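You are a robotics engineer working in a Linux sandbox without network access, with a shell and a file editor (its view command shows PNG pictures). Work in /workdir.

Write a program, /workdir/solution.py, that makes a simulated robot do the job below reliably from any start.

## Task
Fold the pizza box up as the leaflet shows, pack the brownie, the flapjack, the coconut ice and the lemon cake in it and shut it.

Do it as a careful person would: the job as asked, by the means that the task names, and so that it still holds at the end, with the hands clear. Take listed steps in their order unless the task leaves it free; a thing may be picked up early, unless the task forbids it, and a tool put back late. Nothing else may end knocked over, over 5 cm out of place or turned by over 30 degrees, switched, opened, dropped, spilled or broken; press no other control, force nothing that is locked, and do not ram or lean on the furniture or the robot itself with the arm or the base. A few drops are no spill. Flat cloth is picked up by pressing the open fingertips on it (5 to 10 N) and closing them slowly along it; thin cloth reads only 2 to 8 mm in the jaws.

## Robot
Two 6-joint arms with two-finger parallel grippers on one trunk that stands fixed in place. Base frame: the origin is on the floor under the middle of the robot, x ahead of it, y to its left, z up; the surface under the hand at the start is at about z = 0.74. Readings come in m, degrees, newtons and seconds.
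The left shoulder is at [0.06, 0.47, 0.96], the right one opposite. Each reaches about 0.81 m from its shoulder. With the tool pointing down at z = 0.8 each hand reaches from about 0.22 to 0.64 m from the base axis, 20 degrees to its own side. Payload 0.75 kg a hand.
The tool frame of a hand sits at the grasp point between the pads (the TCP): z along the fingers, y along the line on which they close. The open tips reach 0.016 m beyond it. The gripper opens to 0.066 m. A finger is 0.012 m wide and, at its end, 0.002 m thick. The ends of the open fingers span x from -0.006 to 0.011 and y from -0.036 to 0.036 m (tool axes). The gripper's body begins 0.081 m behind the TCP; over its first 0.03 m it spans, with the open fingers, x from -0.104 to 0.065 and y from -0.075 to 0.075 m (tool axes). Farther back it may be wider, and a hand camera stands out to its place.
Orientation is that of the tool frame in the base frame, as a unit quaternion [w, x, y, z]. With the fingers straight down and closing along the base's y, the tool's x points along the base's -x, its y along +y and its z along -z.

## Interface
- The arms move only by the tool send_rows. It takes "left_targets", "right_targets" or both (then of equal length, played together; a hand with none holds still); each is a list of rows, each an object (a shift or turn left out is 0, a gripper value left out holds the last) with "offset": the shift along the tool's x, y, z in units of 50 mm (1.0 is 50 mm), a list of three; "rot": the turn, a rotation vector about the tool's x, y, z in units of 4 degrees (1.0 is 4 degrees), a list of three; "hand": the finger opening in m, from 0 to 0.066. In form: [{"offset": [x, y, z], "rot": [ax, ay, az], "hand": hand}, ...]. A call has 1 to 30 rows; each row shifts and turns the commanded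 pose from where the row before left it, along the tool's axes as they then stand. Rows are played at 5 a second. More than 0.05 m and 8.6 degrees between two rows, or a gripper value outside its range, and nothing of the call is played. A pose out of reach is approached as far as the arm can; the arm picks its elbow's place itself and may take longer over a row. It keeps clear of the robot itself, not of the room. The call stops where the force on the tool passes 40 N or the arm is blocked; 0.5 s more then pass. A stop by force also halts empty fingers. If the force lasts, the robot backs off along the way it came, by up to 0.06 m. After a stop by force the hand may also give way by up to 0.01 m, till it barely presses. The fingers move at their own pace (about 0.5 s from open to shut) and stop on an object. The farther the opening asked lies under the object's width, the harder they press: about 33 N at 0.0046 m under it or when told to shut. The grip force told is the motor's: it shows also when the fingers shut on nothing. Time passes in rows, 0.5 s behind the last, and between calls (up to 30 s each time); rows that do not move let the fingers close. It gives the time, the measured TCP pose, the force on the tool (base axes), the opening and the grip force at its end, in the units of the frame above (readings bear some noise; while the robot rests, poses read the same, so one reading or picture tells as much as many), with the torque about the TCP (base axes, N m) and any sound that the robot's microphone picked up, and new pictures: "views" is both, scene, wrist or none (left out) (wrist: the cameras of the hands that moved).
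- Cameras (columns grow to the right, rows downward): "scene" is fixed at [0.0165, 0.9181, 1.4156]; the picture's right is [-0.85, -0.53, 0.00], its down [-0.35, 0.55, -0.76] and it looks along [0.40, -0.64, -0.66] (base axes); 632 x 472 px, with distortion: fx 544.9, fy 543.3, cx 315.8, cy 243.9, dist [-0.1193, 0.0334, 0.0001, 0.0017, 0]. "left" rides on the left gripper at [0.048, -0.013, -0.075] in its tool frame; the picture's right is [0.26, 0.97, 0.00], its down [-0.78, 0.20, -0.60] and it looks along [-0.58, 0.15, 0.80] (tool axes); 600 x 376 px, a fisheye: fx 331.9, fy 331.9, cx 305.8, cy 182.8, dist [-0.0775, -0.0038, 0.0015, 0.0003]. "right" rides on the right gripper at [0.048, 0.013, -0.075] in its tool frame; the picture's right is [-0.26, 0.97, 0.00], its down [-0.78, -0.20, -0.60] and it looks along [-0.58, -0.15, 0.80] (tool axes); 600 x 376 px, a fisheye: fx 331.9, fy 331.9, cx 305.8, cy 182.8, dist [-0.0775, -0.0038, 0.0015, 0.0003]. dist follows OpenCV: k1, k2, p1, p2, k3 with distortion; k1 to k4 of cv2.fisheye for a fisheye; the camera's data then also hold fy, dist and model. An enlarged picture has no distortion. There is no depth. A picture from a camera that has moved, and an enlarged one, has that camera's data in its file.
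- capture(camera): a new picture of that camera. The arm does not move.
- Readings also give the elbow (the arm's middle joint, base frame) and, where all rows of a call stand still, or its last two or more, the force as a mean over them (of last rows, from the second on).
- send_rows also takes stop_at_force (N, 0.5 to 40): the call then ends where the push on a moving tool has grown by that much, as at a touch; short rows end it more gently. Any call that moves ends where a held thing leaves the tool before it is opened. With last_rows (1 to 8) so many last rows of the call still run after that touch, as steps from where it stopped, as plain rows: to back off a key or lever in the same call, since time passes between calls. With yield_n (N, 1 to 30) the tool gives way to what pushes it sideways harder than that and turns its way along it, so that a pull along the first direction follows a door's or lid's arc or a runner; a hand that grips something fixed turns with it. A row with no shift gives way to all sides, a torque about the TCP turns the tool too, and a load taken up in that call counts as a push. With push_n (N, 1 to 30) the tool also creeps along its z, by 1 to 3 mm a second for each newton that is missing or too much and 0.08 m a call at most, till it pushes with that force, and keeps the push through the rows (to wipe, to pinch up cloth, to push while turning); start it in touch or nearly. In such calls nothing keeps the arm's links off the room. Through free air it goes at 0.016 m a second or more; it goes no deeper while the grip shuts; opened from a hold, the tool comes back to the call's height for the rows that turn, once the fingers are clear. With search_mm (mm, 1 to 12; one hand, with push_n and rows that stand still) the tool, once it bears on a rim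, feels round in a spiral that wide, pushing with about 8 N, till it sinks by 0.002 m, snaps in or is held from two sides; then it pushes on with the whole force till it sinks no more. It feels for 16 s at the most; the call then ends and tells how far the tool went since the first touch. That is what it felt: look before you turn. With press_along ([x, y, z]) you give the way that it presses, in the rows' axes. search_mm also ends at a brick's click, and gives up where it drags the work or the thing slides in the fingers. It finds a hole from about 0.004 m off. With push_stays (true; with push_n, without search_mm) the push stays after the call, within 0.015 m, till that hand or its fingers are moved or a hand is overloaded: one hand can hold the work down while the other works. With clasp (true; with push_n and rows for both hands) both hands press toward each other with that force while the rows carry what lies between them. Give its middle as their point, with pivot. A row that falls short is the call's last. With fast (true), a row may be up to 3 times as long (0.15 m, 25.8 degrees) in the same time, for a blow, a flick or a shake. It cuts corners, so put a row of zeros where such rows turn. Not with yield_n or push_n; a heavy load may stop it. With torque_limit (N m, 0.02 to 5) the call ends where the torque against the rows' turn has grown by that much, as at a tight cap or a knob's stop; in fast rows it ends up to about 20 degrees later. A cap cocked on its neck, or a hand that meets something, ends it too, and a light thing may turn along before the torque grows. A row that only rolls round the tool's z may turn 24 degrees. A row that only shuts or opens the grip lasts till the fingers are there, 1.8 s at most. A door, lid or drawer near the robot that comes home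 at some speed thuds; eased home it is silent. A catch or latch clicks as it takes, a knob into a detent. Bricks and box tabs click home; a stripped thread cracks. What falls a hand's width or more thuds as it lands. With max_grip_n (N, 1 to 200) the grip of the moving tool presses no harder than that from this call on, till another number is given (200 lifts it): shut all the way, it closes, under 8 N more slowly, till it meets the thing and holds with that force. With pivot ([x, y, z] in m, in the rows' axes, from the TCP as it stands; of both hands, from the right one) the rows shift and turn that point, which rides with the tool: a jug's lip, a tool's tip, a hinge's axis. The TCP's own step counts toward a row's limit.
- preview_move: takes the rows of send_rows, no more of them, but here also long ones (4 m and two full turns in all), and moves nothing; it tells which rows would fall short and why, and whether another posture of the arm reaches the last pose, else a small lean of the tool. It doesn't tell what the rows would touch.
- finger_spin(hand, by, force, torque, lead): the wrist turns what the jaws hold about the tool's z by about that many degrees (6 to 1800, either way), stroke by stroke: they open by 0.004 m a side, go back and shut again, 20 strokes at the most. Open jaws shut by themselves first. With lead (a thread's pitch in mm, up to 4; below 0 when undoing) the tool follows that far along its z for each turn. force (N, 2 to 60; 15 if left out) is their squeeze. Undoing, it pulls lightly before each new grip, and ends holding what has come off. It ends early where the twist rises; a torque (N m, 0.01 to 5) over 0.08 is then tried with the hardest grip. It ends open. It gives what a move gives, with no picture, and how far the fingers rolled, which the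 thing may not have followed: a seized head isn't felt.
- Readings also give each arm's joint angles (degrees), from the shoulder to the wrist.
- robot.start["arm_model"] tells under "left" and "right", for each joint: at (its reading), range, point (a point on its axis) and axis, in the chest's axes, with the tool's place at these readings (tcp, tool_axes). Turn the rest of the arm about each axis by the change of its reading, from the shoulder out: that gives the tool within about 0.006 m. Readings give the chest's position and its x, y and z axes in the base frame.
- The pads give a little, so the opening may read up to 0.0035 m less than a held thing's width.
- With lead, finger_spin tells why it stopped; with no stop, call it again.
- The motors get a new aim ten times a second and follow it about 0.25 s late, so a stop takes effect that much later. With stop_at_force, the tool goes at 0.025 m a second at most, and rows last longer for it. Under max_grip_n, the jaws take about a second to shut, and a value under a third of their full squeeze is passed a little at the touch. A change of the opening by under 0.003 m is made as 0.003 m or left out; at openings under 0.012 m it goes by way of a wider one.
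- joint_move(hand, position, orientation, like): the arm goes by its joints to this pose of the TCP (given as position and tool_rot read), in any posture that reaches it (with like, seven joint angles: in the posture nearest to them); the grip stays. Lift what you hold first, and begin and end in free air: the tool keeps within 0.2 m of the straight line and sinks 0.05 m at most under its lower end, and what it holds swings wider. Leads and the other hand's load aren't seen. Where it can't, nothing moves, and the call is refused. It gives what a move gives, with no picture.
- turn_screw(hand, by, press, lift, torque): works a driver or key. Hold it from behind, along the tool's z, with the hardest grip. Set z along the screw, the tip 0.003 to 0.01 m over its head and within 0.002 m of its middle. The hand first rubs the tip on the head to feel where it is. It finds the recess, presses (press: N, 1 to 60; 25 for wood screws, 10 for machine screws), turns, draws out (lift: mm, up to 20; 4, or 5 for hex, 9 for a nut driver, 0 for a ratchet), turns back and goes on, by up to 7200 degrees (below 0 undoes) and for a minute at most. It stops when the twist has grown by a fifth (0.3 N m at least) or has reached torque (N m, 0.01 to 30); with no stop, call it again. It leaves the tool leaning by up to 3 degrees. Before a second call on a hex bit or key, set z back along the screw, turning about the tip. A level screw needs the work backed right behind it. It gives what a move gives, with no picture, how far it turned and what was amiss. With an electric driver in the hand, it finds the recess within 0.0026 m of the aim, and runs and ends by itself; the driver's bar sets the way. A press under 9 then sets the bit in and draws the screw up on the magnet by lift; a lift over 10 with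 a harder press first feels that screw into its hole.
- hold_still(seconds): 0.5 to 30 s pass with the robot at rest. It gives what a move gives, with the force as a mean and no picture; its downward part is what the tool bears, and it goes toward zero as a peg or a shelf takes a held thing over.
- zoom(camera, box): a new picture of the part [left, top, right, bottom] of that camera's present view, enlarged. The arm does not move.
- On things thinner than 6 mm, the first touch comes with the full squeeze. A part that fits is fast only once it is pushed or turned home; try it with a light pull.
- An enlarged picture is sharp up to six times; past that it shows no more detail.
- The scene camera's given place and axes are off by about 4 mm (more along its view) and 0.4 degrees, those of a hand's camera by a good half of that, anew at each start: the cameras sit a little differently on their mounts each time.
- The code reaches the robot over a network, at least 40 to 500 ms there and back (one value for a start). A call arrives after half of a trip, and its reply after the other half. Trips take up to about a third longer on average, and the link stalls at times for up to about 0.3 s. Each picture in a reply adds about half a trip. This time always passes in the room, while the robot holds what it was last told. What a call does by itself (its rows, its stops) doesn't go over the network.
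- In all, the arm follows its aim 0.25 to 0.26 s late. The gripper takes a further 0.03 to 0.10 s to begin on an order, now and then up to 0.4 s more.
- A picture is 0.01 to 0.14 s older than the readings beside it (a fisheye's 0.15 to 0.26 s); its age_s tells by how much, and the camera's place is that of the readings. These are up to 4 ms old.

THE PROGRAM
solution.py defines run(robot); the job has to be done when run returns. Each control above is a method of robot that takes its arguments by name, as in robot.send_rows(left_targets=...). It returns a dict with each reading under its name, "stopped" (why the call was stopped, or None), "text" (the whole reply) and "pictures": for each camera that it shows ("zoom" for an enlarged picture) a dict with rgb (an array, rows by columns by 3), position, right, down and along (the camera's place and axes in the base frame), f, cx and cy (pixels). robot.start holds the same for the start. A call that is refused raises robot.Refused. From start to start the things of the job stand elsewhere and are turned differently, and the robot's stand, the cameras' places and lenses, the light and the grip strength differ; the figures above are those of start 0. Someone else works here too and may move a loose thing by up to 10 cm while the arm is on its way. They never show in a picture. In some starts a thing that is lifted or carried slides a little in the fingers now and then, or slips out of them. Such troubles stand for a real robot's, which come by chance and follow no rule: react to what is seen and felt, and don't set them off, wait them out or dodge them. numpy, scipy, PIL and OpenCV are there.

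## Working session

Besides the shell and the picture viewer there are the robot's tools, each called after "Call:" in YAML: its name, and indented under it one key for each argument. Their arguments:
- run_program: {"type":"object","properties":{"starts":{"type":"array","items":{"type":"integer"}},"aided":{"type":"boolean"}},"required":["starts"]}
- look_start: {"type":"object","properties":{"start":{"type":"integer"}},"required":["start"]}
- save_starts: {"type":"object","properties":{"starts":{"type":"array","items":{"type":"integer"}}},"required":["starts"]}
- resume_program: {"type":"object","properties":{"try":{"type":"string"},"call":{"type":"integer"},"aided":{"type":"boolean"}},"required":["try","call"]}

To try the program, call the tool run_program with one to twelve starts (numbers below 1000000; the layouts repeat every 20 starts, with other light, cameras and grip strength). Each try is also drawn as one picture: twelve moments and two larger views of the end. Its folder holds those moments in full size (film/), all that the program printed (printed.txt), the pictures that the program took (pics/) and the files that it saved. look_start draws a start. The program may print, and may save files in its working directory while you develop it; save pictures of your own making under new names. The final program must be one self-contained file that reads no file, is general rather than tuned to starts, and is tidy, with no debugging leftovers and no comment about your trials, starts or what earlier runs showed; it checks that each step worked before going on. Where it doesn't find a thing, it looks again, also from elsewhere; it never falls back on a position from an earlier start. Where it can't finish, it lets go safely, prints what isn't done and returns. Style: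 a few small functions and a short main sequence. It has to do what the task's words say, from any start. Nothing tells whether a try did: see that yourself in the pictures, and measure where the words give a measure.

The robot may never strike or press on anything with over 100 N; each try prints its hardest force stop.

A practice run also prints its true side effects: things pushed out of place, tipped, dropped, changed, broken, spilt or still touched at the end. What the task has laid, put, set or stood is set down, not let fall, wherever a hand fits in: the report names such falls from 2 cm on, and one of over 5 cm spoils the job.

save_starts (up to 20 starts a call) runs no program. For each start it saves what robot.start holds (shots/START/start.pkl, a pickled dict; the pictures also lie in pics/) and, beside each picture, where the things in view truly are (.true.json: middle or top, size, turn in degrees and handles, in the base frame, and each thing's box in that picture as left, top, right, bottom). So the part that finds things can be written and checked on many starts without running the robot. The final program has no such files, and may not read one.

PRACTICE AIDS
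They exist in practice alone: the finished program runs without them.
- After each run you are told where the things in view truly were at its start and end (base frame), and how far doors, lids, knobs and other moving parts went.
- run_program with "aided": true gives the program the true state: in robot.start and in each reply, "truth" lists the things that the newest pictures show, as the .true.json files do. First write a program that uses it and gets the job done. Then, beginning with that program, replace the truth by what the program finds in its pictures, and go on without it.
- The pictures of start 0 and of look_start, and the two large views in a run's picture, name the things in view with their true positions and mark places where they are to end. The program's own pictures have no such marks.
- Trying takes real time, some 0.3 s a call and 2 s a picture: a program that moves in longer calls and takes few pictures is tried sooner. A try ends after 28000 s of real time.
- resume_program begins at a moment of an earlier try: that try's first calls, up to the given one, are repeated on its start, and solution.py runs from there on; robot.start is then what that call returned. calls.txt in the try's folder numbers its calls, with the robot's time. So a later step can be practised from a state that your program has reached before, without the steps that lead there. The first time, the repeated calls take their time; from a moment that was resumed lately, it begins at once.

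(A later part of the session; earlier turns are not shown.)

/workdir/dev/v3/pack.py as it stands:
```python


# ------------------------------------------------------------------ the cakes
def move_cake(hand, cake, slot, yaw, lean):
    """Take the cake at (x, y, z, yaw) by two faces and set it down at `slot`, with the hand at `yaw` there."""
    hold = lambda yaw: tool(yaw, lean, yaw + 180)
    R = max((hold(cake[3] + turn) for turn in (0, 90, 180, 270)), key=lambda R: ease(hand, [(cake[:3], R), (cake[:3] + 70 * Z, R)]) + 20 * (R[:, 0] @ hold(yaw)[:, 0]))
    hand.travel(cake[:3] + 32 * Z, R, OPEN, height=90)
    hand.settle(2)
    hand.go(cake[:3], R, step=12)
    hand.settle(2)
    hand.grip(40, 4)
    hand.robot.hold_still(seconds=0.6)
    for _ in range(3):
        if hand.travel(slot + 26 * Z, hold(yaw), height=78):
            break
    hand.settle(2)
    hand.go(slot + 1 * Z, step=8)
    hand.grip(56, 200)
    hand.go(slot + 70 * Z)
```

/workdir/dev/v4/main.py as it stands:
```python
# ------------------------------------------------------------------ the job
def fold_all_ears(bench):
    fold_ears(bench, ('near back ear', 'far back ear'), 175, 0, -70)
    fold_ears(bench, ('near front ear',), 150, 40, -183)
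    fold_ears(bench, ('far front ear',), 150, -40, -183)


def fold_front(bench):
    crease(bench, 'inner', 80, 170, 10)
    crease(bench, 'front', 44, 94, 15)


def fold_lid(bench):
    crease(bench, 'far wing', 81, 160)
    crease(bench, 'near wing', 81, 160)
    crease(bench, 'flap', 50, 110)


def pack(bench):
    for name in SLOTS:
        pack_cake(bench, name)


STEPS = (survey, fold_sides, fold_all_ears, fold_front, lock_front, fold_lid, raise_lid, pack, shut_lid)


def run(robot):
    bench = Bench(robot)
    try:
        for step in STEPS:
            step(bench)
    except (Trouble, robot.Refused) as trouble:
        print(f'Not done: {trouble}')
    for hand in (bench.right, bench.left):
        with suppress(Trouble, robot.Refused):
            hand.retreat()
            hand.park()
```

```bash
cd /workdir && cat dev/ops.py
```

```text
# ------------------------------------------------------------------ creasing a panel with one hand
WIDTH = {'side': 51.5, 'wing': 44.4, 'flap': 42.5, 'inner': 55.4, 'front': 58.5}
LEEWAY = {'side': 55, 'wing': 30}
EARS = ('near back ear', 'far back ear', 'near front ear', 'far front ear')


def springback(angle):
    """The angle at which a crease rests after it has been folded to `angle`."""
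    return max(0, 0.58 * (angle - 12))


class Straddle:
    """A hand astride a crease: one fingertip, `inside` from it, pins the card while the other works the panel."""

    def __init__(self, hand, box, name, shift, twist):
        _, (u, v), outward, _ = PANELS['top' if name == 'inner' else name]
        self.hand, self.crease, self.out = hand, box.at(u, v + shift, 3), box.axes() @ vec(cos(outward), sin(outward), 0)
        self.upright, self.twist = tool(box.place[2] - (90 if outward % 180 == 0 else 0)), twist
        self.width, self.rest = WIDTH[name.split()[-1]], max(0, box.folds[name])
        self.rolled, self.reached = name == 'front', self.rest
        self.detour = 10 * self.out * (self.rolled and self.rest < 15)
        self.inside = min(40, 62 - self.width * cos(self.rest) - 0.06 * self.rest)
        self.force, self.wanted, self.extra, self.lean, self.lag = 0 * Z, 18 * Z, Z - self.out, 0, 0

    def way(self):
        """The hand's course through a pass, under a usual load."""
        course = ((-3, OPEN), (12, 60), (20, 58), (28, 54), (36, 46), (45, 20))
        return [(*self.at(lean, gap)[:3], push(-24 * Z - 6 * self.out)) for lean, gap in course]

    def at(self, lean, gap, opening=None, z=0):
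        """The waypoint at a lean toward the card's middle. A sideways twist keeps the wrist from straightening."""
        twist, lean = self.twist * np.clip(lean - 16, 0, 18), lean + self.lag
        n = self.out * cos(lean) + Z * sin(lean)
        anchor = self.crease - self.inside * self.out + (z + 6 * abs(sin(twist))) * Z
        return (anchor + n * gap / 2, rot(n, twist) @ rot(np.cross(self.out, Z), lean) @ self.upright,
                gap if opening is None else opening, push(self.force, -n * gap / 2))

    def step(self, press, drag, lean, gap, opening, squeeze):
        """Go to a lean, pressing down and dragging inward, with corrections for how the last step ended."""
        hand, (p, R) = self.hand, self.hand.pose()
        n = R[:, 1] * np.sign(R[:, 1] @ self.out)
        slid = (self.crease - p + n * hand.gap / 2) @ self.out - self.inside
        wanted = press * Z + max(0, min(drag, 0.36 * hand.force[2]) - 0.3 * max(0, slid - 4)) * self.out
        self.extra = np.clip(self.extra + (0.3, 0.3, 0.5) * (self.wanted - hand.force), (-7, -7, -8), (7, 7, 14))
        self.wanted, self.force = wanted, -wanted - self.extra
        self.lag = np.clip(self.lag + 0.5 * (self.lean - atan(n[2], n @ self.out)), -4, 4) * (lean > 5)
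        self.lean = lean
        return hand.move(self.at(lean, gap, opening), step=8, max_grip_n=squeeze)

    def share(self):
        """The part of the press that the pinning fingertip bears."""
        hand = self.hand
        turning = 1000 * hand.moment @ np.cross(Z, self.out) + TIP[2] * hand.force @ self.out
        return 0.5 + turning / (hand.gap * max(hand.force[2], 5))

    def land(self):
        """Set both fingertips down, the outer one as low as it will go."""
        self.hand.travel(*self.at(0, OPEN, z=110)[:3])
        self.lean = -3.7 if self.rest < 4 else -2
        p, *rest = self.at(self.lean, OPEN, z=self.width * sin(self.rest) + 8)
        self.hand.move(*[(p + self.detour + z * Z, *rest) for z in (55, 0) if self.detour.any()], (p, *rest))
        self.hand.settle(2.5)
        way, self.force = self.at(self.lean, OPEN), -14 * Z
        self.hand.move(way, self.at(self.lean, OPEN), step=15)
        while self.share() < 0.2 and self.lean < 0:
            self.step(20, 0, self.lean + 0.35, OPEN, OPEN, 6)

    def rise(self, lean):
        """The panel's angle less the hand's lean, while the panel's edge stays where it met the finger."""
        return np.degrees(np.arcsin(min(0.75, sin(self.rest) + self.inside / self.width * sin(lean))))

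    def span(self, lean):
        return self.inside * cos(lean) + self.width * cos(self.rise(lean))

    def least(self, angle, lean):
        """The fingers' gap at which the panel stands at `angle`."""
        if angle - lean < 86:
            return self.inside * cos(lean) + self.width * cos(angle + 4 - lean)
        return self.inside * sin(angle) / sin(angle - lean)

    def angle(self):
        """How far the panel is folded, going by the fingers' gap."""
        angles = np.arange(self.lean, 175.0)
        return np.interp(-self.hand.gap, [-self.least(angle, self.lean) for angle in angles], angles)

    def pinched(self, angle):
        """Lean over with the panel's edge between the fingers; tells whether the edge stayed with them."""
        hand, firm = self.hand, np.interp(self.rest + 5 * self.rolled, (3, 4, 9), (1, 0.5, 0))
        for lean in (self.lean + 0.7, 0, 2, 6, 10, 14, 19, 25, 31) if firm > 0.7 else (2, 8, 15, 22, 29, 36, 41, 45):
            hold = firm * np.interp(lean, (-3, 0, 2, 6, 19, 31), (0.1, 0.35, 0.75, 1, 1, 0.8))
            squeeze = 7.5 - lean / 10 + 11 * hold
            gap, least = hand.gap + self.span(lean) - self.span(self.lean), self.least(angle, lean) if lean > 9 else 0
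            held = self.step(22 + 8.5 * firm, max(min(4, lean / 4), 12 * hold), lean,
                             max(least, gap - 0.5), max(least - 1, gap - 3 - squeeze / 4), squeeze)
            if not held or self.rise(lean) < 22 and hand.gap < gap - 2.5 - squeeze / 8 and lean > 2:
                return False
            self.reached = lean + self.rise(lean) + 2 if self.rise(lean) < 22 else self.angle()
            if self.reached > angle - 4:
                break
        return firm < 0.7

    def fold(self, angle):
        """Pinch the panel's edge, lean the hand and close it, till the panel is at `angle` or goes no farther."""
        hand, least = self.hand, self.least(angle, 45)
        self.land()
        self.step(20, 0, self.lean, 62, 60, 6)
        hand.grip(54, 6)
        if not self.pinched(angle):
            return
        while self.reached < angle - 4 and self.rise(45) > 22:
            gap = hand.gap
            self.step(24, 4, 45, max(least, gap - 5), max(least - 2, gap - 7), 5 if gap > 0.75 * self.inside else 14)
            self.reached = self.angle()
            if hand.gap > gap - 1:
                return

    def pull(self, distance):
        """Draw the box outward with the pinning fingertip, which catches in the crease of the half-raised panel."""
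        self.land()
        self.force = 4 * self.out - 10 * Z
        start = self.at(6, OPEN)
        self.crease = self.crease + (distance + self.inside) * self.out
        self.hand.move(start, self.at(6, OPEN), step=8)
        self.force = 0 * Z
        self.hand.move(self.at(6, OPEN, z=4), self.at(6, OPEN, z=100))

    def leave(self):
        """Let the panel spring back while the card is still pinned, then lift off."""
        hand = self.hand
        self.force, self.lag = -14 * Z, 0
        hand.move(*[self.at(self.lean, hand.gap, hand.opening)] * 2)
        hand.move(self.at(self.lean, hand.gap + 3), self.at(self.lean / 2, OPEN), self.at(1, OPEN), step=12, max_grip_n=200)
        self.force = 0 * Z
        p, *rest = self.at(1, OPEN, z=4)
        hand.move((p, *rest), *[(p - 8 * self.rolled * self.out + z * Z, *rest) for z in (10, 100)])


def straddles(bench, name):
    leeway = LEEWAY.get(name.split()[-1], 0)
    return {(shift, twist): [(bench.left, Straddle(bench.left, bench.box, name, shift, twist).way())]
            for shift in (0, -leeway, leeway) for twist in (0, 1, -1)}


def crease(bench, name, enough, angle, dwell=0):
    """Fold a panel over to `angle`, pass by pass, till it rests at `enough` degrees or more."""
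    box, (_, (u, v), outward, _) = bench.box, PANELS[name]
    viewpoint = lambda out: (u + out * cos(outward), v + out * sin(outward), -90 * (outward % 180 == 0))

    def done():
        if 0 < box.folds[name] < 22:
            bench.look_over(*viewpoint(-110))
        bench.inspect(*viewpoint(10))
        return box.folds[name] >= enough

    def step():
        straddle = Straddle(bench.left, box, name, *bench.prepare(lambda: straddles(bench, name), *viewpoint(10)))
        options, farther = straddles(bench, name), (box.place + 45 * straddle.out)[None]
        if (straddle.rest > 8 and not bench.handles() and bench.room(options) < 0
                and min(bench.rooms(options, farther).max(), bench.box_room(farther)[0]) > bench.room(options) + 5):
            straddle.pull(45)
            box.place = farther[0]
            return
        with suppress(Stopped):
            straddle.fold(angle)
        rest = max(straddle.rest, springback(straddle.reached))
        box.expect(name, rest, 3 + 0.35 * (rest - straddle.rest))
        box.doubts.update({ear: 7 for ear in EARS if PANELS[ear][0] == name and straddle.reached > 100})
        if dwell and straddle.reached > angle - 25:
            bench.robot.hold_still(seconds=dwell)
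        straddle.leave()

    bench.persist(f'the {name} panel is not folded', done, step, 12)


def fold_sides(bench):
    room = lambda name: min(ENOUGH, bench.room(straddles(bench, name)))
    for name in sorted(('far side', 'near side'), key=room, reverse=True):
        crease(bench, name, 75, 139, 15)


# ------------------------------------------------------------------ the ears and the front
def pin_way(box, u, v, z):
    """The shut fingertips coming down on the box, their broad way across it."""
    return [(box.at(u, v, z + height), tool(box.place[2], 28, box.place[2] - 90), 0, FREE) for height in (45, 8, 1)]


def pin(hand, way, newtons):
    hand.travel(*way[0][:3])
    hand.move(way[1])
    hand.settle(2)
    hand.move(way[2], (*way[2][:3], push(-newtons * Z)))


def unpin(hand):
    p, R = hand.goal()
    hand.move((p, R, None, FREE), (p + 15 * Z, R, None, FREE), (p - 90 * R[:, 2], R, None, FREE))


def ear_point(box, name, fold, side=90, opening=0, rise=0):
    """The left hand on an ear's faces, with the ear and its side folded that far."""
    su, sv = np.sign(PANELS[name][1])
    bent, turn = Box(box.place, {**box.folds, PANELS[name][0]: side, name: fold}), box.place[2] + su * sv * fold
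    return bent.point(name, su * 121, sv * 135) + rise * Z, tool(turn - 90 * su * sv, 12, turn + 90), opening, FREE


def fold_ear(bench, name, angle, dwell):
    """Turn an ear in to `angle` with the left hand, while the right one pins the card."""
    box, left, (su, sv) = bench.box, bench.left, np.sign(PANELS[name][1])
    viewpoint, rest = (-45 * su, 95 * sv, 90 * su - 90), springback(angle) + 4
    pinning = lambda: pin_way(box, -62 * su * (sv < 0), -184, 3)
    turning = lambda first, last: [ear_point(box, name, fold) for fold in np.linspace(first, last, 9)]

    def done():
        bench.inspect(*viewpoint)
        return box.folds[name] > rest - 14

    def step():
        bench.prepare(lambda: {0: [(bench.right, pinning()), (left, turning(0, angle))]}, *viewpoint)
        start, side = box.folds[name], box.folds[PANELS[name][0]]
        left.travel(*ear_point(box, name, start, side, 36, 45)[:3])
        pin(bench.right, pinning(), 15)
        left.move(ear_point(box, name, start, side, 36))
        left.settle()
        left.grip(0, 20)
        box.expect(name, rest, 12)
        left.move(*turning(start, angle))
        bench.robot.hold_still(seconds=dwell)
        left.move(*turning(angle, rest + 8))
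        left.move(ear_point(box, name, rest, 85, 26), ear_point(box, name, rest, 85, 26, 45), max_grip_n=200)
        unpin(bench.right)

    bench.persist(f'the {name} is not folded in', done, step, 4)


def roll_point(box, inner, z, gap, press=0):
    """The left hand across the front wall, with the finger inside the box at v = `inner`."""
    return box.at(30, inner - gap / 2, z), tool(box.place[2], 11, box.place[2]), gap, push(-press * Z)


def roll_over(hand, box):
    """With the front wall half up, push the inner wall down over the ears and pinch the two walls together."""
    at = lambda *values: roll_point(box, *values)
    _, v, z = (box.point('inner', 0, -189) - box.at(0, 0)) @ box.axes()
    hand.travel(*at(v - 2, 108, 52)[:3])
    hand.move(at(v - 2, max(z, 64) + 8, 52), at(min(v + 8, -74), max(z, 66) - 6, 50), at(-74, 60, 48, 4), step=12)
    hand.move(at(-60, 54, 44, 10), at(-52, 53, 44, 14), step=6)
    for _ in range(4):
        hand.move(at(-56, 58, 42, 2), at(-58, 58, 40, 2), step=4)
        hand.move(at(-62, 44, 36, 5), at(-68, 36, 28, 10), step=5, max_grip_n=14)
        if hand.pose()[0][2] < 44:
            break
    hand.move(at(-76, 26, 19, 10), at(-82, 20, 11, 6), step=5, max_grip_n=14)
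    hand.grip(0, 20)
    hand.move((*at(-83, 19, 10)[:2], None, push(-6 * Z)))
    hand.grip(0, 8)


def press_way(box):
    """The right hand's shut fingertips coming down on the front wall's top."""
    R = tool(box.place[2] + 90, 22, box.place[2] + 175)
    return [(box.at(-58, -84, z) - back * R[:, 2], R, 0, FREE) for z, back in ((110, 40), (66, 0), (56, 0))]


def press_top(hand, box):
    """Press on the front wall's top, harder and harder, till both tabs have clicked into their slots."""
    hand.travel(*press_way(box)[0][:3])
    hand.look().follow(box, 0, 0)
    above, near, on = press_way(box)
    hand.move(near)
    hand.settle(1.5)
    clicks = 0
    with suppress(Stopped):
        for newtons in (8, 16, 22, 26, 30, 33, 36):
            hand.move((*on[:3], push(-newtons * Z)))
            clicks += hand.reply['text'].count('click')
            if clicks >= 2:
                break
    hand.move(near, above)
    return clicks >= 2


def lock_front(bench):
    box, left = bench.box, bench.left
    ways = lambda: [(bench.right, press_way(box)), (left, [roll_point(box, -90, 100, 52), roll_point(box, -82, 19, 11)])]

    def done():
        bench.inspect(0, -70)
        return box.folds['front'] > 82 and box.folds['top'] > 50

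    def step():
        bench.prepare(lambda: {0: ways()}, 0, -70)
        roll_over(left, box)
        for name, fold in {'front': 90, 'top': 79, 'inner': 100, 'near side': 89, 'far side': 89,
                           'near front ear': 90, 'far front ear': 90}.items():
            box.expect(name, fold, 3)
        if not press_top(bench.right, box):
            box.expect('front', 70, 15)
        left.grip(30, 200)
        left.go(box.at(30, -88, 115))

    bench.persist('the inner wall is not locked', done, step, 4)
```

```bash
cd /workdir && cat dev/room.py dev/cal.py dev/cake.py dev/main.py
```

```text
# ------------------------------------------------------------------ finding room
CELL = 5.0
XS, YS = np.arange(60, 860, CELL), np.arange(-520, 920, CELL)
CELLS = np.stack(np.meshgrid(XS, YS, [0.0], indexing='ij'), -1)[:, :, 0]
PLACES = np.mgrid[240:481:10, 20:441:14, -32:33:8].reshape(3, -1).T.astype(float)
HANDY_PLACE = vec(370, 160, 0)
ENOUGH, AMPLE = 7, 20


class Table:
    """Where the slab lies, where the table's near edge is, and how far back it is clear at each y."""

    def __init__(self, views, box, cakes):
        bare = box.covers(box.at(0, 0, 1e5), CELLS.reshape(-1, 3)).reshape(CELLS.shape[:2])
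        for view in views:
            bare |= (view.sample(view.warmth, view.project(CELLS), 0) < -0.055) & (norm(CELLS - view.eye) < 3 * view.eye[2])
        bare = ndimage.binary_closing(bare, iterations=2)
        slab = ~bare & (np.min([norm(CELLS[..., :2] - cake[:2]) for cake in cakes], 0) < 90)
        run = np.zeros(bare.shape)
        for i in range(len(XS)):
            run[i] = (run[i - 1] + CELL) * (bare[i] | slab[i])
        rows = run.max(0) > 200
        ends = XS[run.argmax(0)]
        self.near = np.percentile((ends - run.max(0))[rows], 30) + CELL
        self.far = ndimage.minimum_filter1d(np.interp(YS, YS[rows], ends[rows]), 5)
        self.slab = CELL * (ndimage.distance_transform_edt(~slab) - ndimage.distance_transform_edt(slab))

    def off_slab(self, points):
        cells = np.array([points[..., 0] - XS[0], points[..., 1] - YS[0]]) / CELL
        return ndimage.map_coordinates(self.slab, cells[..., None], order=1, mode='nearest')[..., 0]

    def clearance(self, points):
        """How far the points are from the leaflet and the other things at the back, and from the slab."""
        x, y, z = np.moveaxis(points, -1, 0)
        return np.minimum(np.interp(y, YS, self.far) + LEAFLET_SLOPE * z - x, np.maximum(self.off_slab(points), z - 30))


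def off_platform(points):
    """How far the points are from the platform that the arms stand on."""
    return np.maximum(points[..., 0] - 175, np.maximum(points[..., 2] - 100, 20 - points[..., 2]))


class Bench:
    """The two hands, the box, the cakes and the table, as far as they are known."""

    def __init__(self, robot):
        self.robot, self.left, self.right = robot, Hand(robot, 'left'), Hand(robot, 'right')
        self.left.other, self.right.other = self.right, self.left
        self.box = self.cakes = self.table = None

    def moved(self, points, places):
        """Where the points would be if they went with the box to each of the places."""
        turns = rot(Z, places[:, 2] - self.box.place[2])
        return (points - self.box.at(0, 0)) @ turns.transpose(0, 2, 1) + (places * (1, 1, 0))[:, None]

    def box_room(self, places):
        points = self.moved(self.box.edges(Z)[0][::5], places)
        corners = self.moved(np.array([self.box.at(-86.5, v) for v in (-90, 90)]), places)
        return np.minimum(np.minimum(self.table.clearance(points), off_platform(points) + 10).min(1),
                          corners[..., 0].min(1) - self.table.near) + 5

    def hand_room(self, hand, way, places):
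        """The least room that the hand has along the way, in mm, with a degree of a joint's range as 1.5 mm."""
        q, room, turns = NEUTRAL, np.inf, rot(Z, places[:, 2] - self.box.place[2])
        for p, R, gap, load in way:
            shape = np.r_[[0 * X, Y * gap / 2, -Y * gap / 2], hull(gap)]
            points, joints = self.moved(p + shape @ R.T, places), posture(hand.side, p, R)
            q = posture(hand.side, points[:, 0], turns @ R, q)
            true, read = (kinematics(hand.side, joints + k * (hand.give(joints, load)[0] - hand.offsets)) for k in (0, 1))
            drift = read[0] - true[0] + shape @ (read[1] - true[1]).T
            room = np.minimum(room, np.min([
                1.5 * slack(q - hand.offsets), self.table.clearance(points[:, 3:]).min(1),
                off_platform(points[:, 3:] + drift[3:]).min(1), off_platform(points[:, 3:]).min(1) + 4,
                points[:, :3, 0].min(1) - self.table.near + 100 * (p[2] > 12)], 0))
        return room

    def rooms(self, options, places):
        """The room for each option, a list of (hand, way), at each place; the earlier options are preferred."""
        return np.array([np.minimum(AMPLE, np.min([self.hand_room(*part, places) for part in option], 0)) - 0.5 * i
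                         for i, option in enumerate(options.values())])

    def room(self, options):
        return self.rooms(options, self.box.place[None]).max()

    def choose(self, options):
        return list(options)[self.rooms(options, self.box.place[None]).argmax()]

    def look_over(self, u, v, turn=-90):
        """Look at the box from above the point (u, v), or as near to there as the left hand can go."""
        self.right.park()
        self.left.height = max(110, self.box.top() + 35)
        p, R = self.box.at(u, v, max(125, self.left.height)), tool(self.box.place[2] + turn)
        spots = [p + t * (vec(310, 280, p[2] + 40) - p) for t in np.linspace(0, 1, 7)]
        self.left.travel(spots[self.choose({i: [(self.left, [(spot, R, OPEN, FREE)])] for i, spot in enumerate(spots)})], R, OPEN)
        return self.left.look().follow(self.box)

    def inspect(self, *viewpoint):
        """See how the box lies; if it is not where it was, search for it from higher up."""
        for y, yaw in ((0, 0), (100, -90), (-60, 40), (160, -30)):
            if self.look_over(*viewpoint):
                return
            self.left.travel(vec(290, max(160, self.box.place[1] + 70 + y), max(240, self.left.height)), tool(yaw), OPEN)
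            self.box.doubts = {name: max(doubt, 10) for name, doubt in self.box.doubts.items()}
            self.left.look().follow(self.box, 130, 45)
        raise Trouble('the box is not to be seen clearly')

    def handles(self):
        """The ways to take the box by a standing side."""
        box = self.box
        return {(name, turn): [(self.left, [(box.point(name, u, 0), tool(box.place[2] + turn), 34, FREE)])]
                for name, u in (('near side', -115), ('far side', 115)) for turn in (-90, 90) if box.folds[name] > 50}

    def carry(self, way, place):
        """Slide the box to a new place by the side that `way` leads to."""
        hand, box, (p, R, opening, _) = self.left, self.box, way[0]
        hand.travel(p + 50 * Z, R, opening)
        hand.go(p, R)
        hand.grip(0, 28)
        places = np.linspace(box.place, place, 5)[1:]
        hand.move(*[(point[0], rot(Z, yaw - box.place[2]) @ R, None, FREE)
                    for point, yaw in zip(self.moved(p[None], places), places[:, 2])], step=20)
        box.place = place.copy()
        hand.grip(22, 200)
        hand.go(hand.goal()[0] + 50 * Z)

    def arrange(self, options):
        """Slide the box to a better place if none of the options has room where it is; tells whether it was moved."""
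        room = lambda places: np.minimum(self.rooms(options, places).max(0), self.box_room(places))
        here, handles = self.box.place[None], self.handles()
        if room(here)[0] >= ENOUGH - 4 or not handles:
            return False
        path = [here + t * (PLACES - here) for t in (0.25, 0.5, 0.75, 1)]
        clear = np.min([self.box_room(places) for places in path], 0) > min(ENOUGH, self.box_room(here)[0] - 3)
        reach = np.minimum(self.rooms(handles, here), np.min([self.rooms(handles, places) for places in path], 0))
        worth = np.where(clear & (reach.max(0) > 0), room(PLACES), -np.inf)
        best = np.argmax(worth - 0.025 * norm((PLACES - HANDY_PLACE) * (1, 1, 4)))
        if worth[best] < room(here)[0] + 4:
            return False
        self.carry(list(handles.values())[reach[:, best].argmax()][0][1], PLACES[best])
        return True

    def prepare(self, options, *viewpoint):
        """Bring the box to where one of options() has room, and return the key of the option to use."""
        for _ in range(2):
            if not self.arrange(options()):
                break
            self.inspect(*viewpoint)
        return self.choose(options())

    def persist(self, what, done, step, tries):
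        """Repeat a step till done() sees that it has worked; after a stop the hands draw back first."""
        for tries_left in range(tries, -1, -1):
            try:
                if done():
                    return
                if tries_left:
                    step()
            except Stopped:
                self.right.retreat()
                self.left.retreat()
        raise Trouble(what)


# ------------------------------------------------------------------ calibration
# Viewpoints: x and y from the box's middle, z, then yaw, lean and the direction of the lean.
SURVEY = {'left': [(-100, 110, 170, 0, 0, 0), (-40, 220, 130, -90, 0, 0), (-10, 320, 150, -120, 20, 90),
                   (-50, 100, 120, -90, 35, 0), (20, 100, 120, -90, 35, 180), (-50, 0, 130, 0, 30, 90),
                   (-50, 40, 130, 90, 10, 90), (-50, 200, 140, 90, 30, 90), (-80, 260, 140, 0, 25, -90)],
          'right': [(-80, -250, 200, 60, 10, -110), (-40, -260, 130, 90, 0, 0), (-80, -170, 130, 0, 30, -90),
                    (-50, -150, 130, -90, 40, -110), (0, -220, 150, 130, 20, 180), (-120, -220, 140, 45, 20, 0)]}
LEAFLET_SLOPE = 0.36


def look_from(hand, box, p, R):
    """Look from p or near it: within reach, and no farther out than the blank shows the table to be clear."""
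    points = p + hull(OPEN) @ R.T
    p[0] = max(240, p[0] - max(0, np.max(points[:, 0] - LEAFLET_SLOPE * points[:, 2]) - max(450, box.place[0] + 100)))
    while slack(posture(hand.side, p, R)) < 6 and abs(p[1]) < 470:
        p[1] += 20 * hand.side
    hand.travel(p, R, OPEN)
    return hand.look().balance()


def sighting(view, box):
    """The camera's pose in the box frame, measured in one picture of the flat blank, with its covariance."""
    _, nudge, covariance, support = view.fit(box, (0.01, 0.01), (20, 5), {})
    pivot, R = view.eye + view.axes @ vec(0, 30, 100) + nudge[:3], rot(nudge[3:]) @ view.axes
    noise = covariance[3:9, 3:9] + np.diag(np.repeat([0.9, 0.2], 3) ** 2)
    B = box.axes()
    return view, (pivot - box.at(0, 0)) @ B, B.T @ R, np.linalg.inv(np.linalg.cholesky(noise)), support


def adjust(hands, box, sightings):
    """Find the joint offsets, camera mounts and box place that explain the sightings; returns their misfits."""
    def misfits(x):
        B, errors = rot(Z, x[2]), []
        for view, pivot, R, whiten, _ in sightings:
            eye, axes = view.hand.camera(view.q, *x[3:].reshape(2, 2, 6)[hands.index(view.hand)])
            shift = B @ pivot + vec(*x[:2], 0) - eye - axes @ vec(0, 30, 100)
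            errors.append(whiten @ np.r_[shift, rotvec(B @ R @ axes.T)])
        return np.reshape(errors, (-1, 6))

    sd = np.tile(np.repeat([2.5, 2.5, 0.3], (6, 3, 3)), 2)
    x = np.r_[box.place, np.ravel([(hand.offsets, hand.mount_error) for hand in hands])]
    x = least_squares(lambda x: np.r_[misfits(x).ravel(), x[3:] / sd], x, loss='soft_l1', f_scale=2, ftol=1e-4).x
    box.place = x[:3]
    for hand, (offsets, mount_error) in zip(hands, x[3:].reshape(2, 2, 6)):
        hand.offsets, hand.mount_error = offsets, mount_error
    return norm(misfits(x))


def calibrate(hands):
    """Find the flat blank and use it as a target for both arms and their cameras; returns it and the pictures."""
    for y in (240, 140, 340):
        for hand in hands:
            hand.offsets, hand.mount_error = np.zeros(6), np.zeros(6)
        hands[0].travel(vec(270, y, 260), tool(0), OPEN)
        views, sightings = [hands[0].look().balance()], []
        box = views[0].search(Box((350, 200, 0)), 200, 45)
        for hand in hands:
            for x, y, z, *attitude in SURVEY[hand.name]:
                views.append(look_from(hand, box, box.at(0, 0) + (x, y, z), tool(*attitude)))
                best = max((sighting(views[-1], seen) for seen in (box, views[-1].search(box, 50, 9))), key=lambda s: s[-1])
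                sightings += [best] * int(best[-1] > 40)
                misfits = adjust(hands, box, sightings)
            hand.park()
        if np.sum(misfits < 6) >= 13:
            return box, views
    raise Trouble('the flat box is not to be seen clearly')


# ------------------------------------------------------------------ seeing the cakes
CAKE, THICK, SLAB = 48, 22, 8
# name: least hue, greatest hue, least chroma, and how far down from its top the cake has that colour
COLOURS = {'brownie': (10, 52, 0.17, THICK), 'flapjack': (52, 74, 0.47, THICK),
           'coconut ice': (-35, 5, 0.09, THICK / 2), 'lemon cake': (76, 115, 0.08, THICK)}


def cake_evidence(view, name):
    """1 where the picture has the cake's colour, -1 where it has another, 0 where it is dark or burnt out."""
    red, green, blue = np.moveaxis(np.log(view.rgb + 8), 2, 0)
    hue, chroma = atan(green - blue, red - green), np.hypot(green - blue, red - green)
    low, high, least, _ = COLOURS[name]
    clear = view.picture['rgb'].min(2) < 250
    return np.where((low < hue) & (hue < high) & (chroma > least), 1.0, -1.0 * (view.rgb[..., 1] > 90)) * clear


def find_cake(views, name, middle, reach, base=SLAB):
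    """The best square of the cake's colour within reach of `middle`: (x, y, height of its middle, yaw), and its match."""
    cell = 1 + (reach > 100)
    steps = np.arange(-reach - 40, reach + 40.1, cell)
    grid = np.stack(np.meshgrid(middle[0] + steps, middle[1] + steps, [base + THICK], indexing='ij'), -1)[:, :, 0]
    total, count = 0, 0.2
    for view in views:
        evidence, weight = cake_evidence(view, name), (view.eye[2] / norm(grid - view.eye)) ** 4
        seen = np.mean([view.sample(evidence, view.project(grid - depth * Z)) for depth in (0, COLOURS[name][3])], 0)
        total, count = total + weight * seen, count + weight * (seen != 0)
    patch, best = np.mgrid[-40:41:cell, -40:41:cell, :1][..., 0].T.swapaxes(0, 1), (-np.inf,)
    for yaw in np.arange(0, 90, 1.5 * cell):
        out = abs(patch @ rot(Z, yaw)).max(2) - CAKE / 2
        inside, around = np.clip(0.5 - out / cell, 0, 1), np.clip(0.5 - (out - 5) / cell, 0, 1)
        kernel = 0.7 * inside / inside.sum() - 0.3 * (around - inside) / (around - inside).sum()
        match = cv2.filter2D(total / count, -1, kernel, borderType=cv2.BORDER_CONSTANT)
        best = max(best, (match.max(), *grid.reshape(-1, 3)[match.argmax(), :2], base + THICK / 2, yaw))
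    return vec(*best[1:]), best[0]


def find_cakes(views):
    """The four cakes, sought round the one that shows best, and the second worst of their matches."""
    surest = max((find_cake(views, name, (430, -150), 260) for name in list(COLOURS)[:3]), key=lambda found: found[1])[0]
    found = {name: find_cake(views, name, surest, 130) for name in COLOURS}
    return {name: cake for name, (cake, _) in found.items()}, sorted(match for _, match in found.values())[1]


# ------------------------------------------------------------------ the job
def fold_ears(bench):
    for name in EARS:
        fold_ear(bench, name, *(163, 20) if 'back' in name else (142, 3))


def fold_front(bench):
    crease(bench, 'inner', 80, 170, 10)
    crease(bench, 'front', 44, 94, 15)


def fold_lid(bench):
    crease(bench, 'far wing', 81, 160)
    crease(bench, 'near wing', 81, 160)
    crease(bench, 'flap', 50, 110)


def pack(bench):
    for name in SLOTS:
        pack_cake(bench, name)


STEPS = (survey, fold_sides, fold_ears, fold_front, lock_front, fold_lid, raise_lid, pack, shut_lid)


def run(robot):
    bench = Bench(robot)
    try:
        for step in STEPS:
            step(bench)
    except (Trouble, robot.Refused) as trouble:
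        print(f'Not done: {trouble}')
    for hand in (bench.right, bench.left):
        with suppress(Trouble, robot.Refused):
            hand.retreat()
            hand.park()
```

```bash
cd /workdir && cat dev/lid.py dev/pack.py
```

```text
# ------------------------------------------------------------------ the lid
def swung(box, angle, flap=None):
    """The box with its lid swung up and over by `angle`: first the back wall stands up, then the lid comes down."""
    return Box(box.place, {**box.folds, 'back': min(angle, 90), 'lid': max(angle - 90, 0), 'flap': flap or box.folds['flap']})


def astride(box, tip, lean, gap, which, opening, load=FREE):
    """The waypoint that has the finger toward the lid (which = 1) or the front (-1) at `tip`, leaning toward the lid."""
    R = tool(box.place[2], lean, box.place[2] + 90)
    return tip - which * R[:, 1] * gap / 2, R, opening, load


def lift_point(box, angle, depth=26, opening=0, pull=0):
    """The hand on the flap's faces, with the lid lifted to `angle`."""
    flap = box.folds['flap']
    tip = swung(box, angle, min(flap, 126 - angle)).point('flap', 0, 316 + depth)
    return astride(box, tip, max(-36, 90 - flap - angle), 0, 0, opening, push(pull * box.axes() @ vec(0, cos(angle), sin(angle))))


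def raise_lid(bench):
    """Lift the lid by its flap, with the box pinned, so that the back wall's crease holds it off the table."""
    box, left = bench.box, bench.left
    ways = lambda: [(bench.right, pin_way(box, -86.5, -50, 53)), (left, [lift_point(box, angle) for angle in (0, 30, 60, 85, 106)])]

    def done():
        bench.inspect(0, 230)
        return box.folds['back'] + box.folds['lid'] > 27

    def step():
        bench.prepare(lambda: {0: ways()}, 0, 230)
        start = box.folds['back']
        left.travel(*lift_point(box, start, 110, 34)[:3])
        pin(bench.right, pin_way(box, -86.5, -50, 53), 16)
        left.move(lift_point(box, start, 26, 34))
        left.grip(0, 20)
        box.expect('back', 38, 12)
        box.expect('lid', 0, 4)
        for angle in np.linspace(start, 106, 12)[1:]:
            left.move(lift_point(box, angle, pull=3), step=25)
        bench.robot.hold_still(seconds=10)
        left.move(*[lift_point(box, angle) for angle in (95, 80, 65, 52)], step=25)
        left.grip(40, 200)
        left.move(lift_point(box, 52, 90, 40))
        unpin(bench.right)

    bench.persist('the lid is not raised', done, step, 3)


def push_way(box, angles):
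    """The left hand's shut fingertips on the lid's outer face, sliding toward its crease as it comes down."""
    return [astride(box, swung(box, angle).point('lid', 0, 143 + np.interp(angle, (130, 155), (146, 75)), 0), 33, 4, -1, 0)
            for angle in angles]


def backstop_way(box):
    """From the lid round to behind the back wall."""
    return [(box.at(0, v, z), tool(box.place[2], 28, box.place[2] + 90), 0, FREE) for v, z in ((40, 100), (120, 80), (115, 32), (95, 32))]


def tuck_point(box, angle, reach, depth, z=0, newtons=0):
    """The right hand with one fingertip on the lid and the other `reach` from its crease, `depth` below its top."""
    gap = min(OPEN, depth / sin(205 - angle))
    tip = swung(box, angle).point('lid', 0, 143 + reach - gap * cos(205 - angle), 0) + z * Z
    return astride(box, tip, -25, gap, 1, gap, push(box.axes() @ vec(0, newtons, 0)))


def push_lid(hand, box):
    """Swing the lid over from behind till its flap hangs just before the front wall."""
    start = np.clip(box.folds['back'] + box.folds['lid'] - 25, 20, 120)
    way = push_way(box, (*np.arange(start, 131, 10), 140, 148, 155, 159))
    hand.travel(way[0][0] + box.axes() @ vec(0, 75, 0), way[0][1], 0)
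    hand.move(*way, step=14)
    for name, fold in (('back', 90), ('lid', 70)):
        box.expect(name, fold, 5)


def tuck(hand, other, box):
    """Take the lid over, bend its flap in behind the front wall with the other hand as a backstop, and press it shut."""
    at = lambda *values: tuck_point(box, *values)
    hand.travel(*at(161, 212, 30, 60)[:3], height=160)
    hand.look().follow(box, 0, 0)
    hand.move(at(161, 212, 30, 45), at(161, 212, 30, 6))
    hand.settle(1.5)
    hand.move(at(161, 202, 30, 2), at(161, 186, 30, 0, 1), step=5, max_grip_n=12)
    other.move(*backstop_way(box)[:-1])
    other.move(backstop_way(box)[-1], step=8)
    for values in ((161, 178, 31, 0, 1), (161, 170, 32, 0, 1), (161, 165, 32, 0, 1.5), (164, 165, 32, 0, 1.5),
                   (167, 165, 31, 0, 1.5), (170, 165, 30, 0, 1.5)):
        hand.move(at(*values), step=4)
    for values in ((170, 178, 28), (171, 190, 24), (174, 205, 20), (178, 210, 20), (180, 210, 20), (182, 210, 20)):
        hand.move(at(*values), step=5)
    hand.robot.hold_still(seconds=5)
    hand.move(at(180, 210, 20, 10), at(180, 210, 20, 100))
    other.go(other.goal()[0] + box.axes() @ vec(0, 40, 80))


def shut_lid(bench):
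    box = bench.box
    ways = lambda: [(bench.left, push_way(box, (20, 60, 100, 130, 159)) + backstop_way(box)),
                    (bench.right, [tuck_point(box, 161, 212, 30, 60), tuck_point(box, 161, 165, 32), tuck_point(box, 180, 210, 20)])]

    def done():
        bench.inspect(0, 40, 0)
        return box.folds['back'] + box.folds['lid'] > 175

    def step():
        bench.prepare(lambda: {0: ways()}, 0, 40, 0)
        push_lid(bench.left, box)
        tuck(bench.right, bench.left, box)
        box.expect('lid', 90, 25)
        box.expect('flap', 90, 15)
        bench.left.height = 290

    bench.persist('the lid is not shut', done, step, 3)


# ------------------------------------------------------------------ the cakes
SLOTS = {'brownie': (33, 32), 'flapjack': (-33, 32), 'coconut ice': (33, -28), 'lemon cake': (-33, -28)}
LOOKOUTS = ((330, -170, 0), (400, -300, 60), (420, -100, -70), (260, -260, 0), (300, -40, -50), (300, -360, 50))


def survey(bench):
    """Calibrate the arms on the flat blank, find the cakes and map the table."""
    bench.right.park()
    bench.box, views = calibrate([bench.left, bench.right])
    for view in views:
        view.develop()
    for i, (x, y, yaw) in enumerate(LOOKOUTS):
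        bench.right.travel(vec(x, y, 220), tool(yaw), OPEN)
        views.append(bench.right.look())
        if i >= 2:
            bench.cakes, match = find_cakes([view for view in views if view.hand is bench.right])
            if match > 0.4:
                bench.table = Table(views, bench.box, bench.cakes.values())
                return
    raise Trouble('the cakes are not to be seen clearly')


def cake_grips(hand, cake, lean):
    """The four ways to stand at a cake at (x, y, z, yaw) with the fingers on two of its faces."""
    return {(hand, lean, i): [(hand, [(vec(*cake[:2], z), tool(yaw, lean, yaw + 180), OPEN, FREE) for z in (80, cake[2])])]
            for i, yaw in enumerate(cake[3] + vec(90, 0, 180, -90))}


def in_box(box, cake):
    return abs((cake[:3] - box.at(0, 0)) @ box.axes())[:2].max() < 62


def spot(bench, hand, name):
    """Look for a cake round where it is thought to be, and note its place; tells whether it is seen."""
    view = hand.look()
    cake, _ = find_cake([view], name, bench.cakes[name], 150, bench.cakes[name][2] - THICK / 2)
    base = 3 if in_box(bench.box, cake) else SLAB * (bench.table.off_slab(cake) < 0)
    cake, match = find_cake([view], name, cake, 15, base)
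    if match > 0.35:
        bench.cakes[name] = cake
    return match > 0.35


def seek(bench, name):
    """Search the slab, the box and the table between them for a cake that is not where it was."""
    box, right = bench.box, bench.right
    bench.left.park()
    for x, y, yaw in ((*(bench.cakes[name][:2] - (30, 60)), 60), (box.place[0] - 30, -60, 90), *LOOKOUTS):
        with suppress(Stopped):
            right.travel(vec(x, y, 170), tool(yaw), OPEN)
            if spot(bench, right, name):
                return
    raise Trouble(f'the {name} is not to be seen')


def take(bench, hand, lean, name):
    """Line the hand up over a cake, checking by eye, and grip it gently; returns the pose in which it was gripped."""
    grips = cake_grips(hand, bench.cakes[name], lean)
    yaw = bench.cakes[name][3] + (90, 0, 180, -90)[bench.choose(grips)[2]]
    hand.travel(bench.cakes[name][:3] + 28 * Z, tool(yaw, lean, yaw + 180), OPEN)
    for _ in range(4):
        hand.settle(2)
        aimed = bench.cakes[name]
        if not spot(bench, hand, name):
            seek(bench, name)
            break
        cake = bench.cakes[name]
        turn = (cake[3] - yaw + 45) % 90 - 45
        p, R, yaw = cake[:3], tool(yaw + turn, lean, yaw + turn + 180), yaw + turn
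        hand.go(p + 28 * Z, R)
        if norm(cake[:2] - aimed[:2]) < 6 and abs(turn) < 8:
            hand.go(p, R, step=12)
            hand.grip(36, 4)
            hand.play([(hand.aim, None, FREE)] * 2)
            if 38 < hand.gap < 52:
                return p, R
            break
    raise Stopped(f'the {name} is not in the fingers')


def release(hand, p, R):
    hand.go(p + Z, R, step=8)
    hand.grip(56, 200)
    hand.go(p + 30 * Z, R)


def pack_cake(bench, name):
    box, view = bench.box, (0, 60)
    slot = lambda: np.r_[box.at(*SLOTS[name], 3 + THICK / 2), box.place[2]]

    def step():
        reach = {(hand, lean): bench.room(cake_grips(hand, bench.cakes[name], lean))
                 for hand in (bench.right, bench.left) for lean in (24, 12, 30)}
        styles = [style for style, room in reach.items() if room >= min(ENOUGH, max(reach.values()))]
        puts = lambda: {key: way for hand, lean in styles for key, way in cake_grips(hand, slot(), lean).items()}
        bench.inspect(*view)
        hand, lean, i = bench.prepare(puts, *view)
        p, R = puts()[hand, lean, i][0][1][1][:2]
        hand.other.park()
        source = take(bench, hand, lean, name)
        try:
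            hand.travel(p + 64 * Z, R, height=78)
            hand.settle(2)
        except Stopped:
            hand.travel(source[0] + 20 * Z, source[1], height=78)
            release(hand, *source)
            raise
        if hand.gap > 38:
            release(hand, p, R)
        bench.cakes[name] = slot()
        hand.go(p + 70 * Z, R, OPEN)
        if not spot(bench, hand, name):
            bench.cakes[name] = np.r_[(p + source[0]) / 2, 0]
            seek(bench, name)

    bench.persist(f'the {name} is not in the box', lambda: in_box(box, bench.cakes[name]), step, 5)
```

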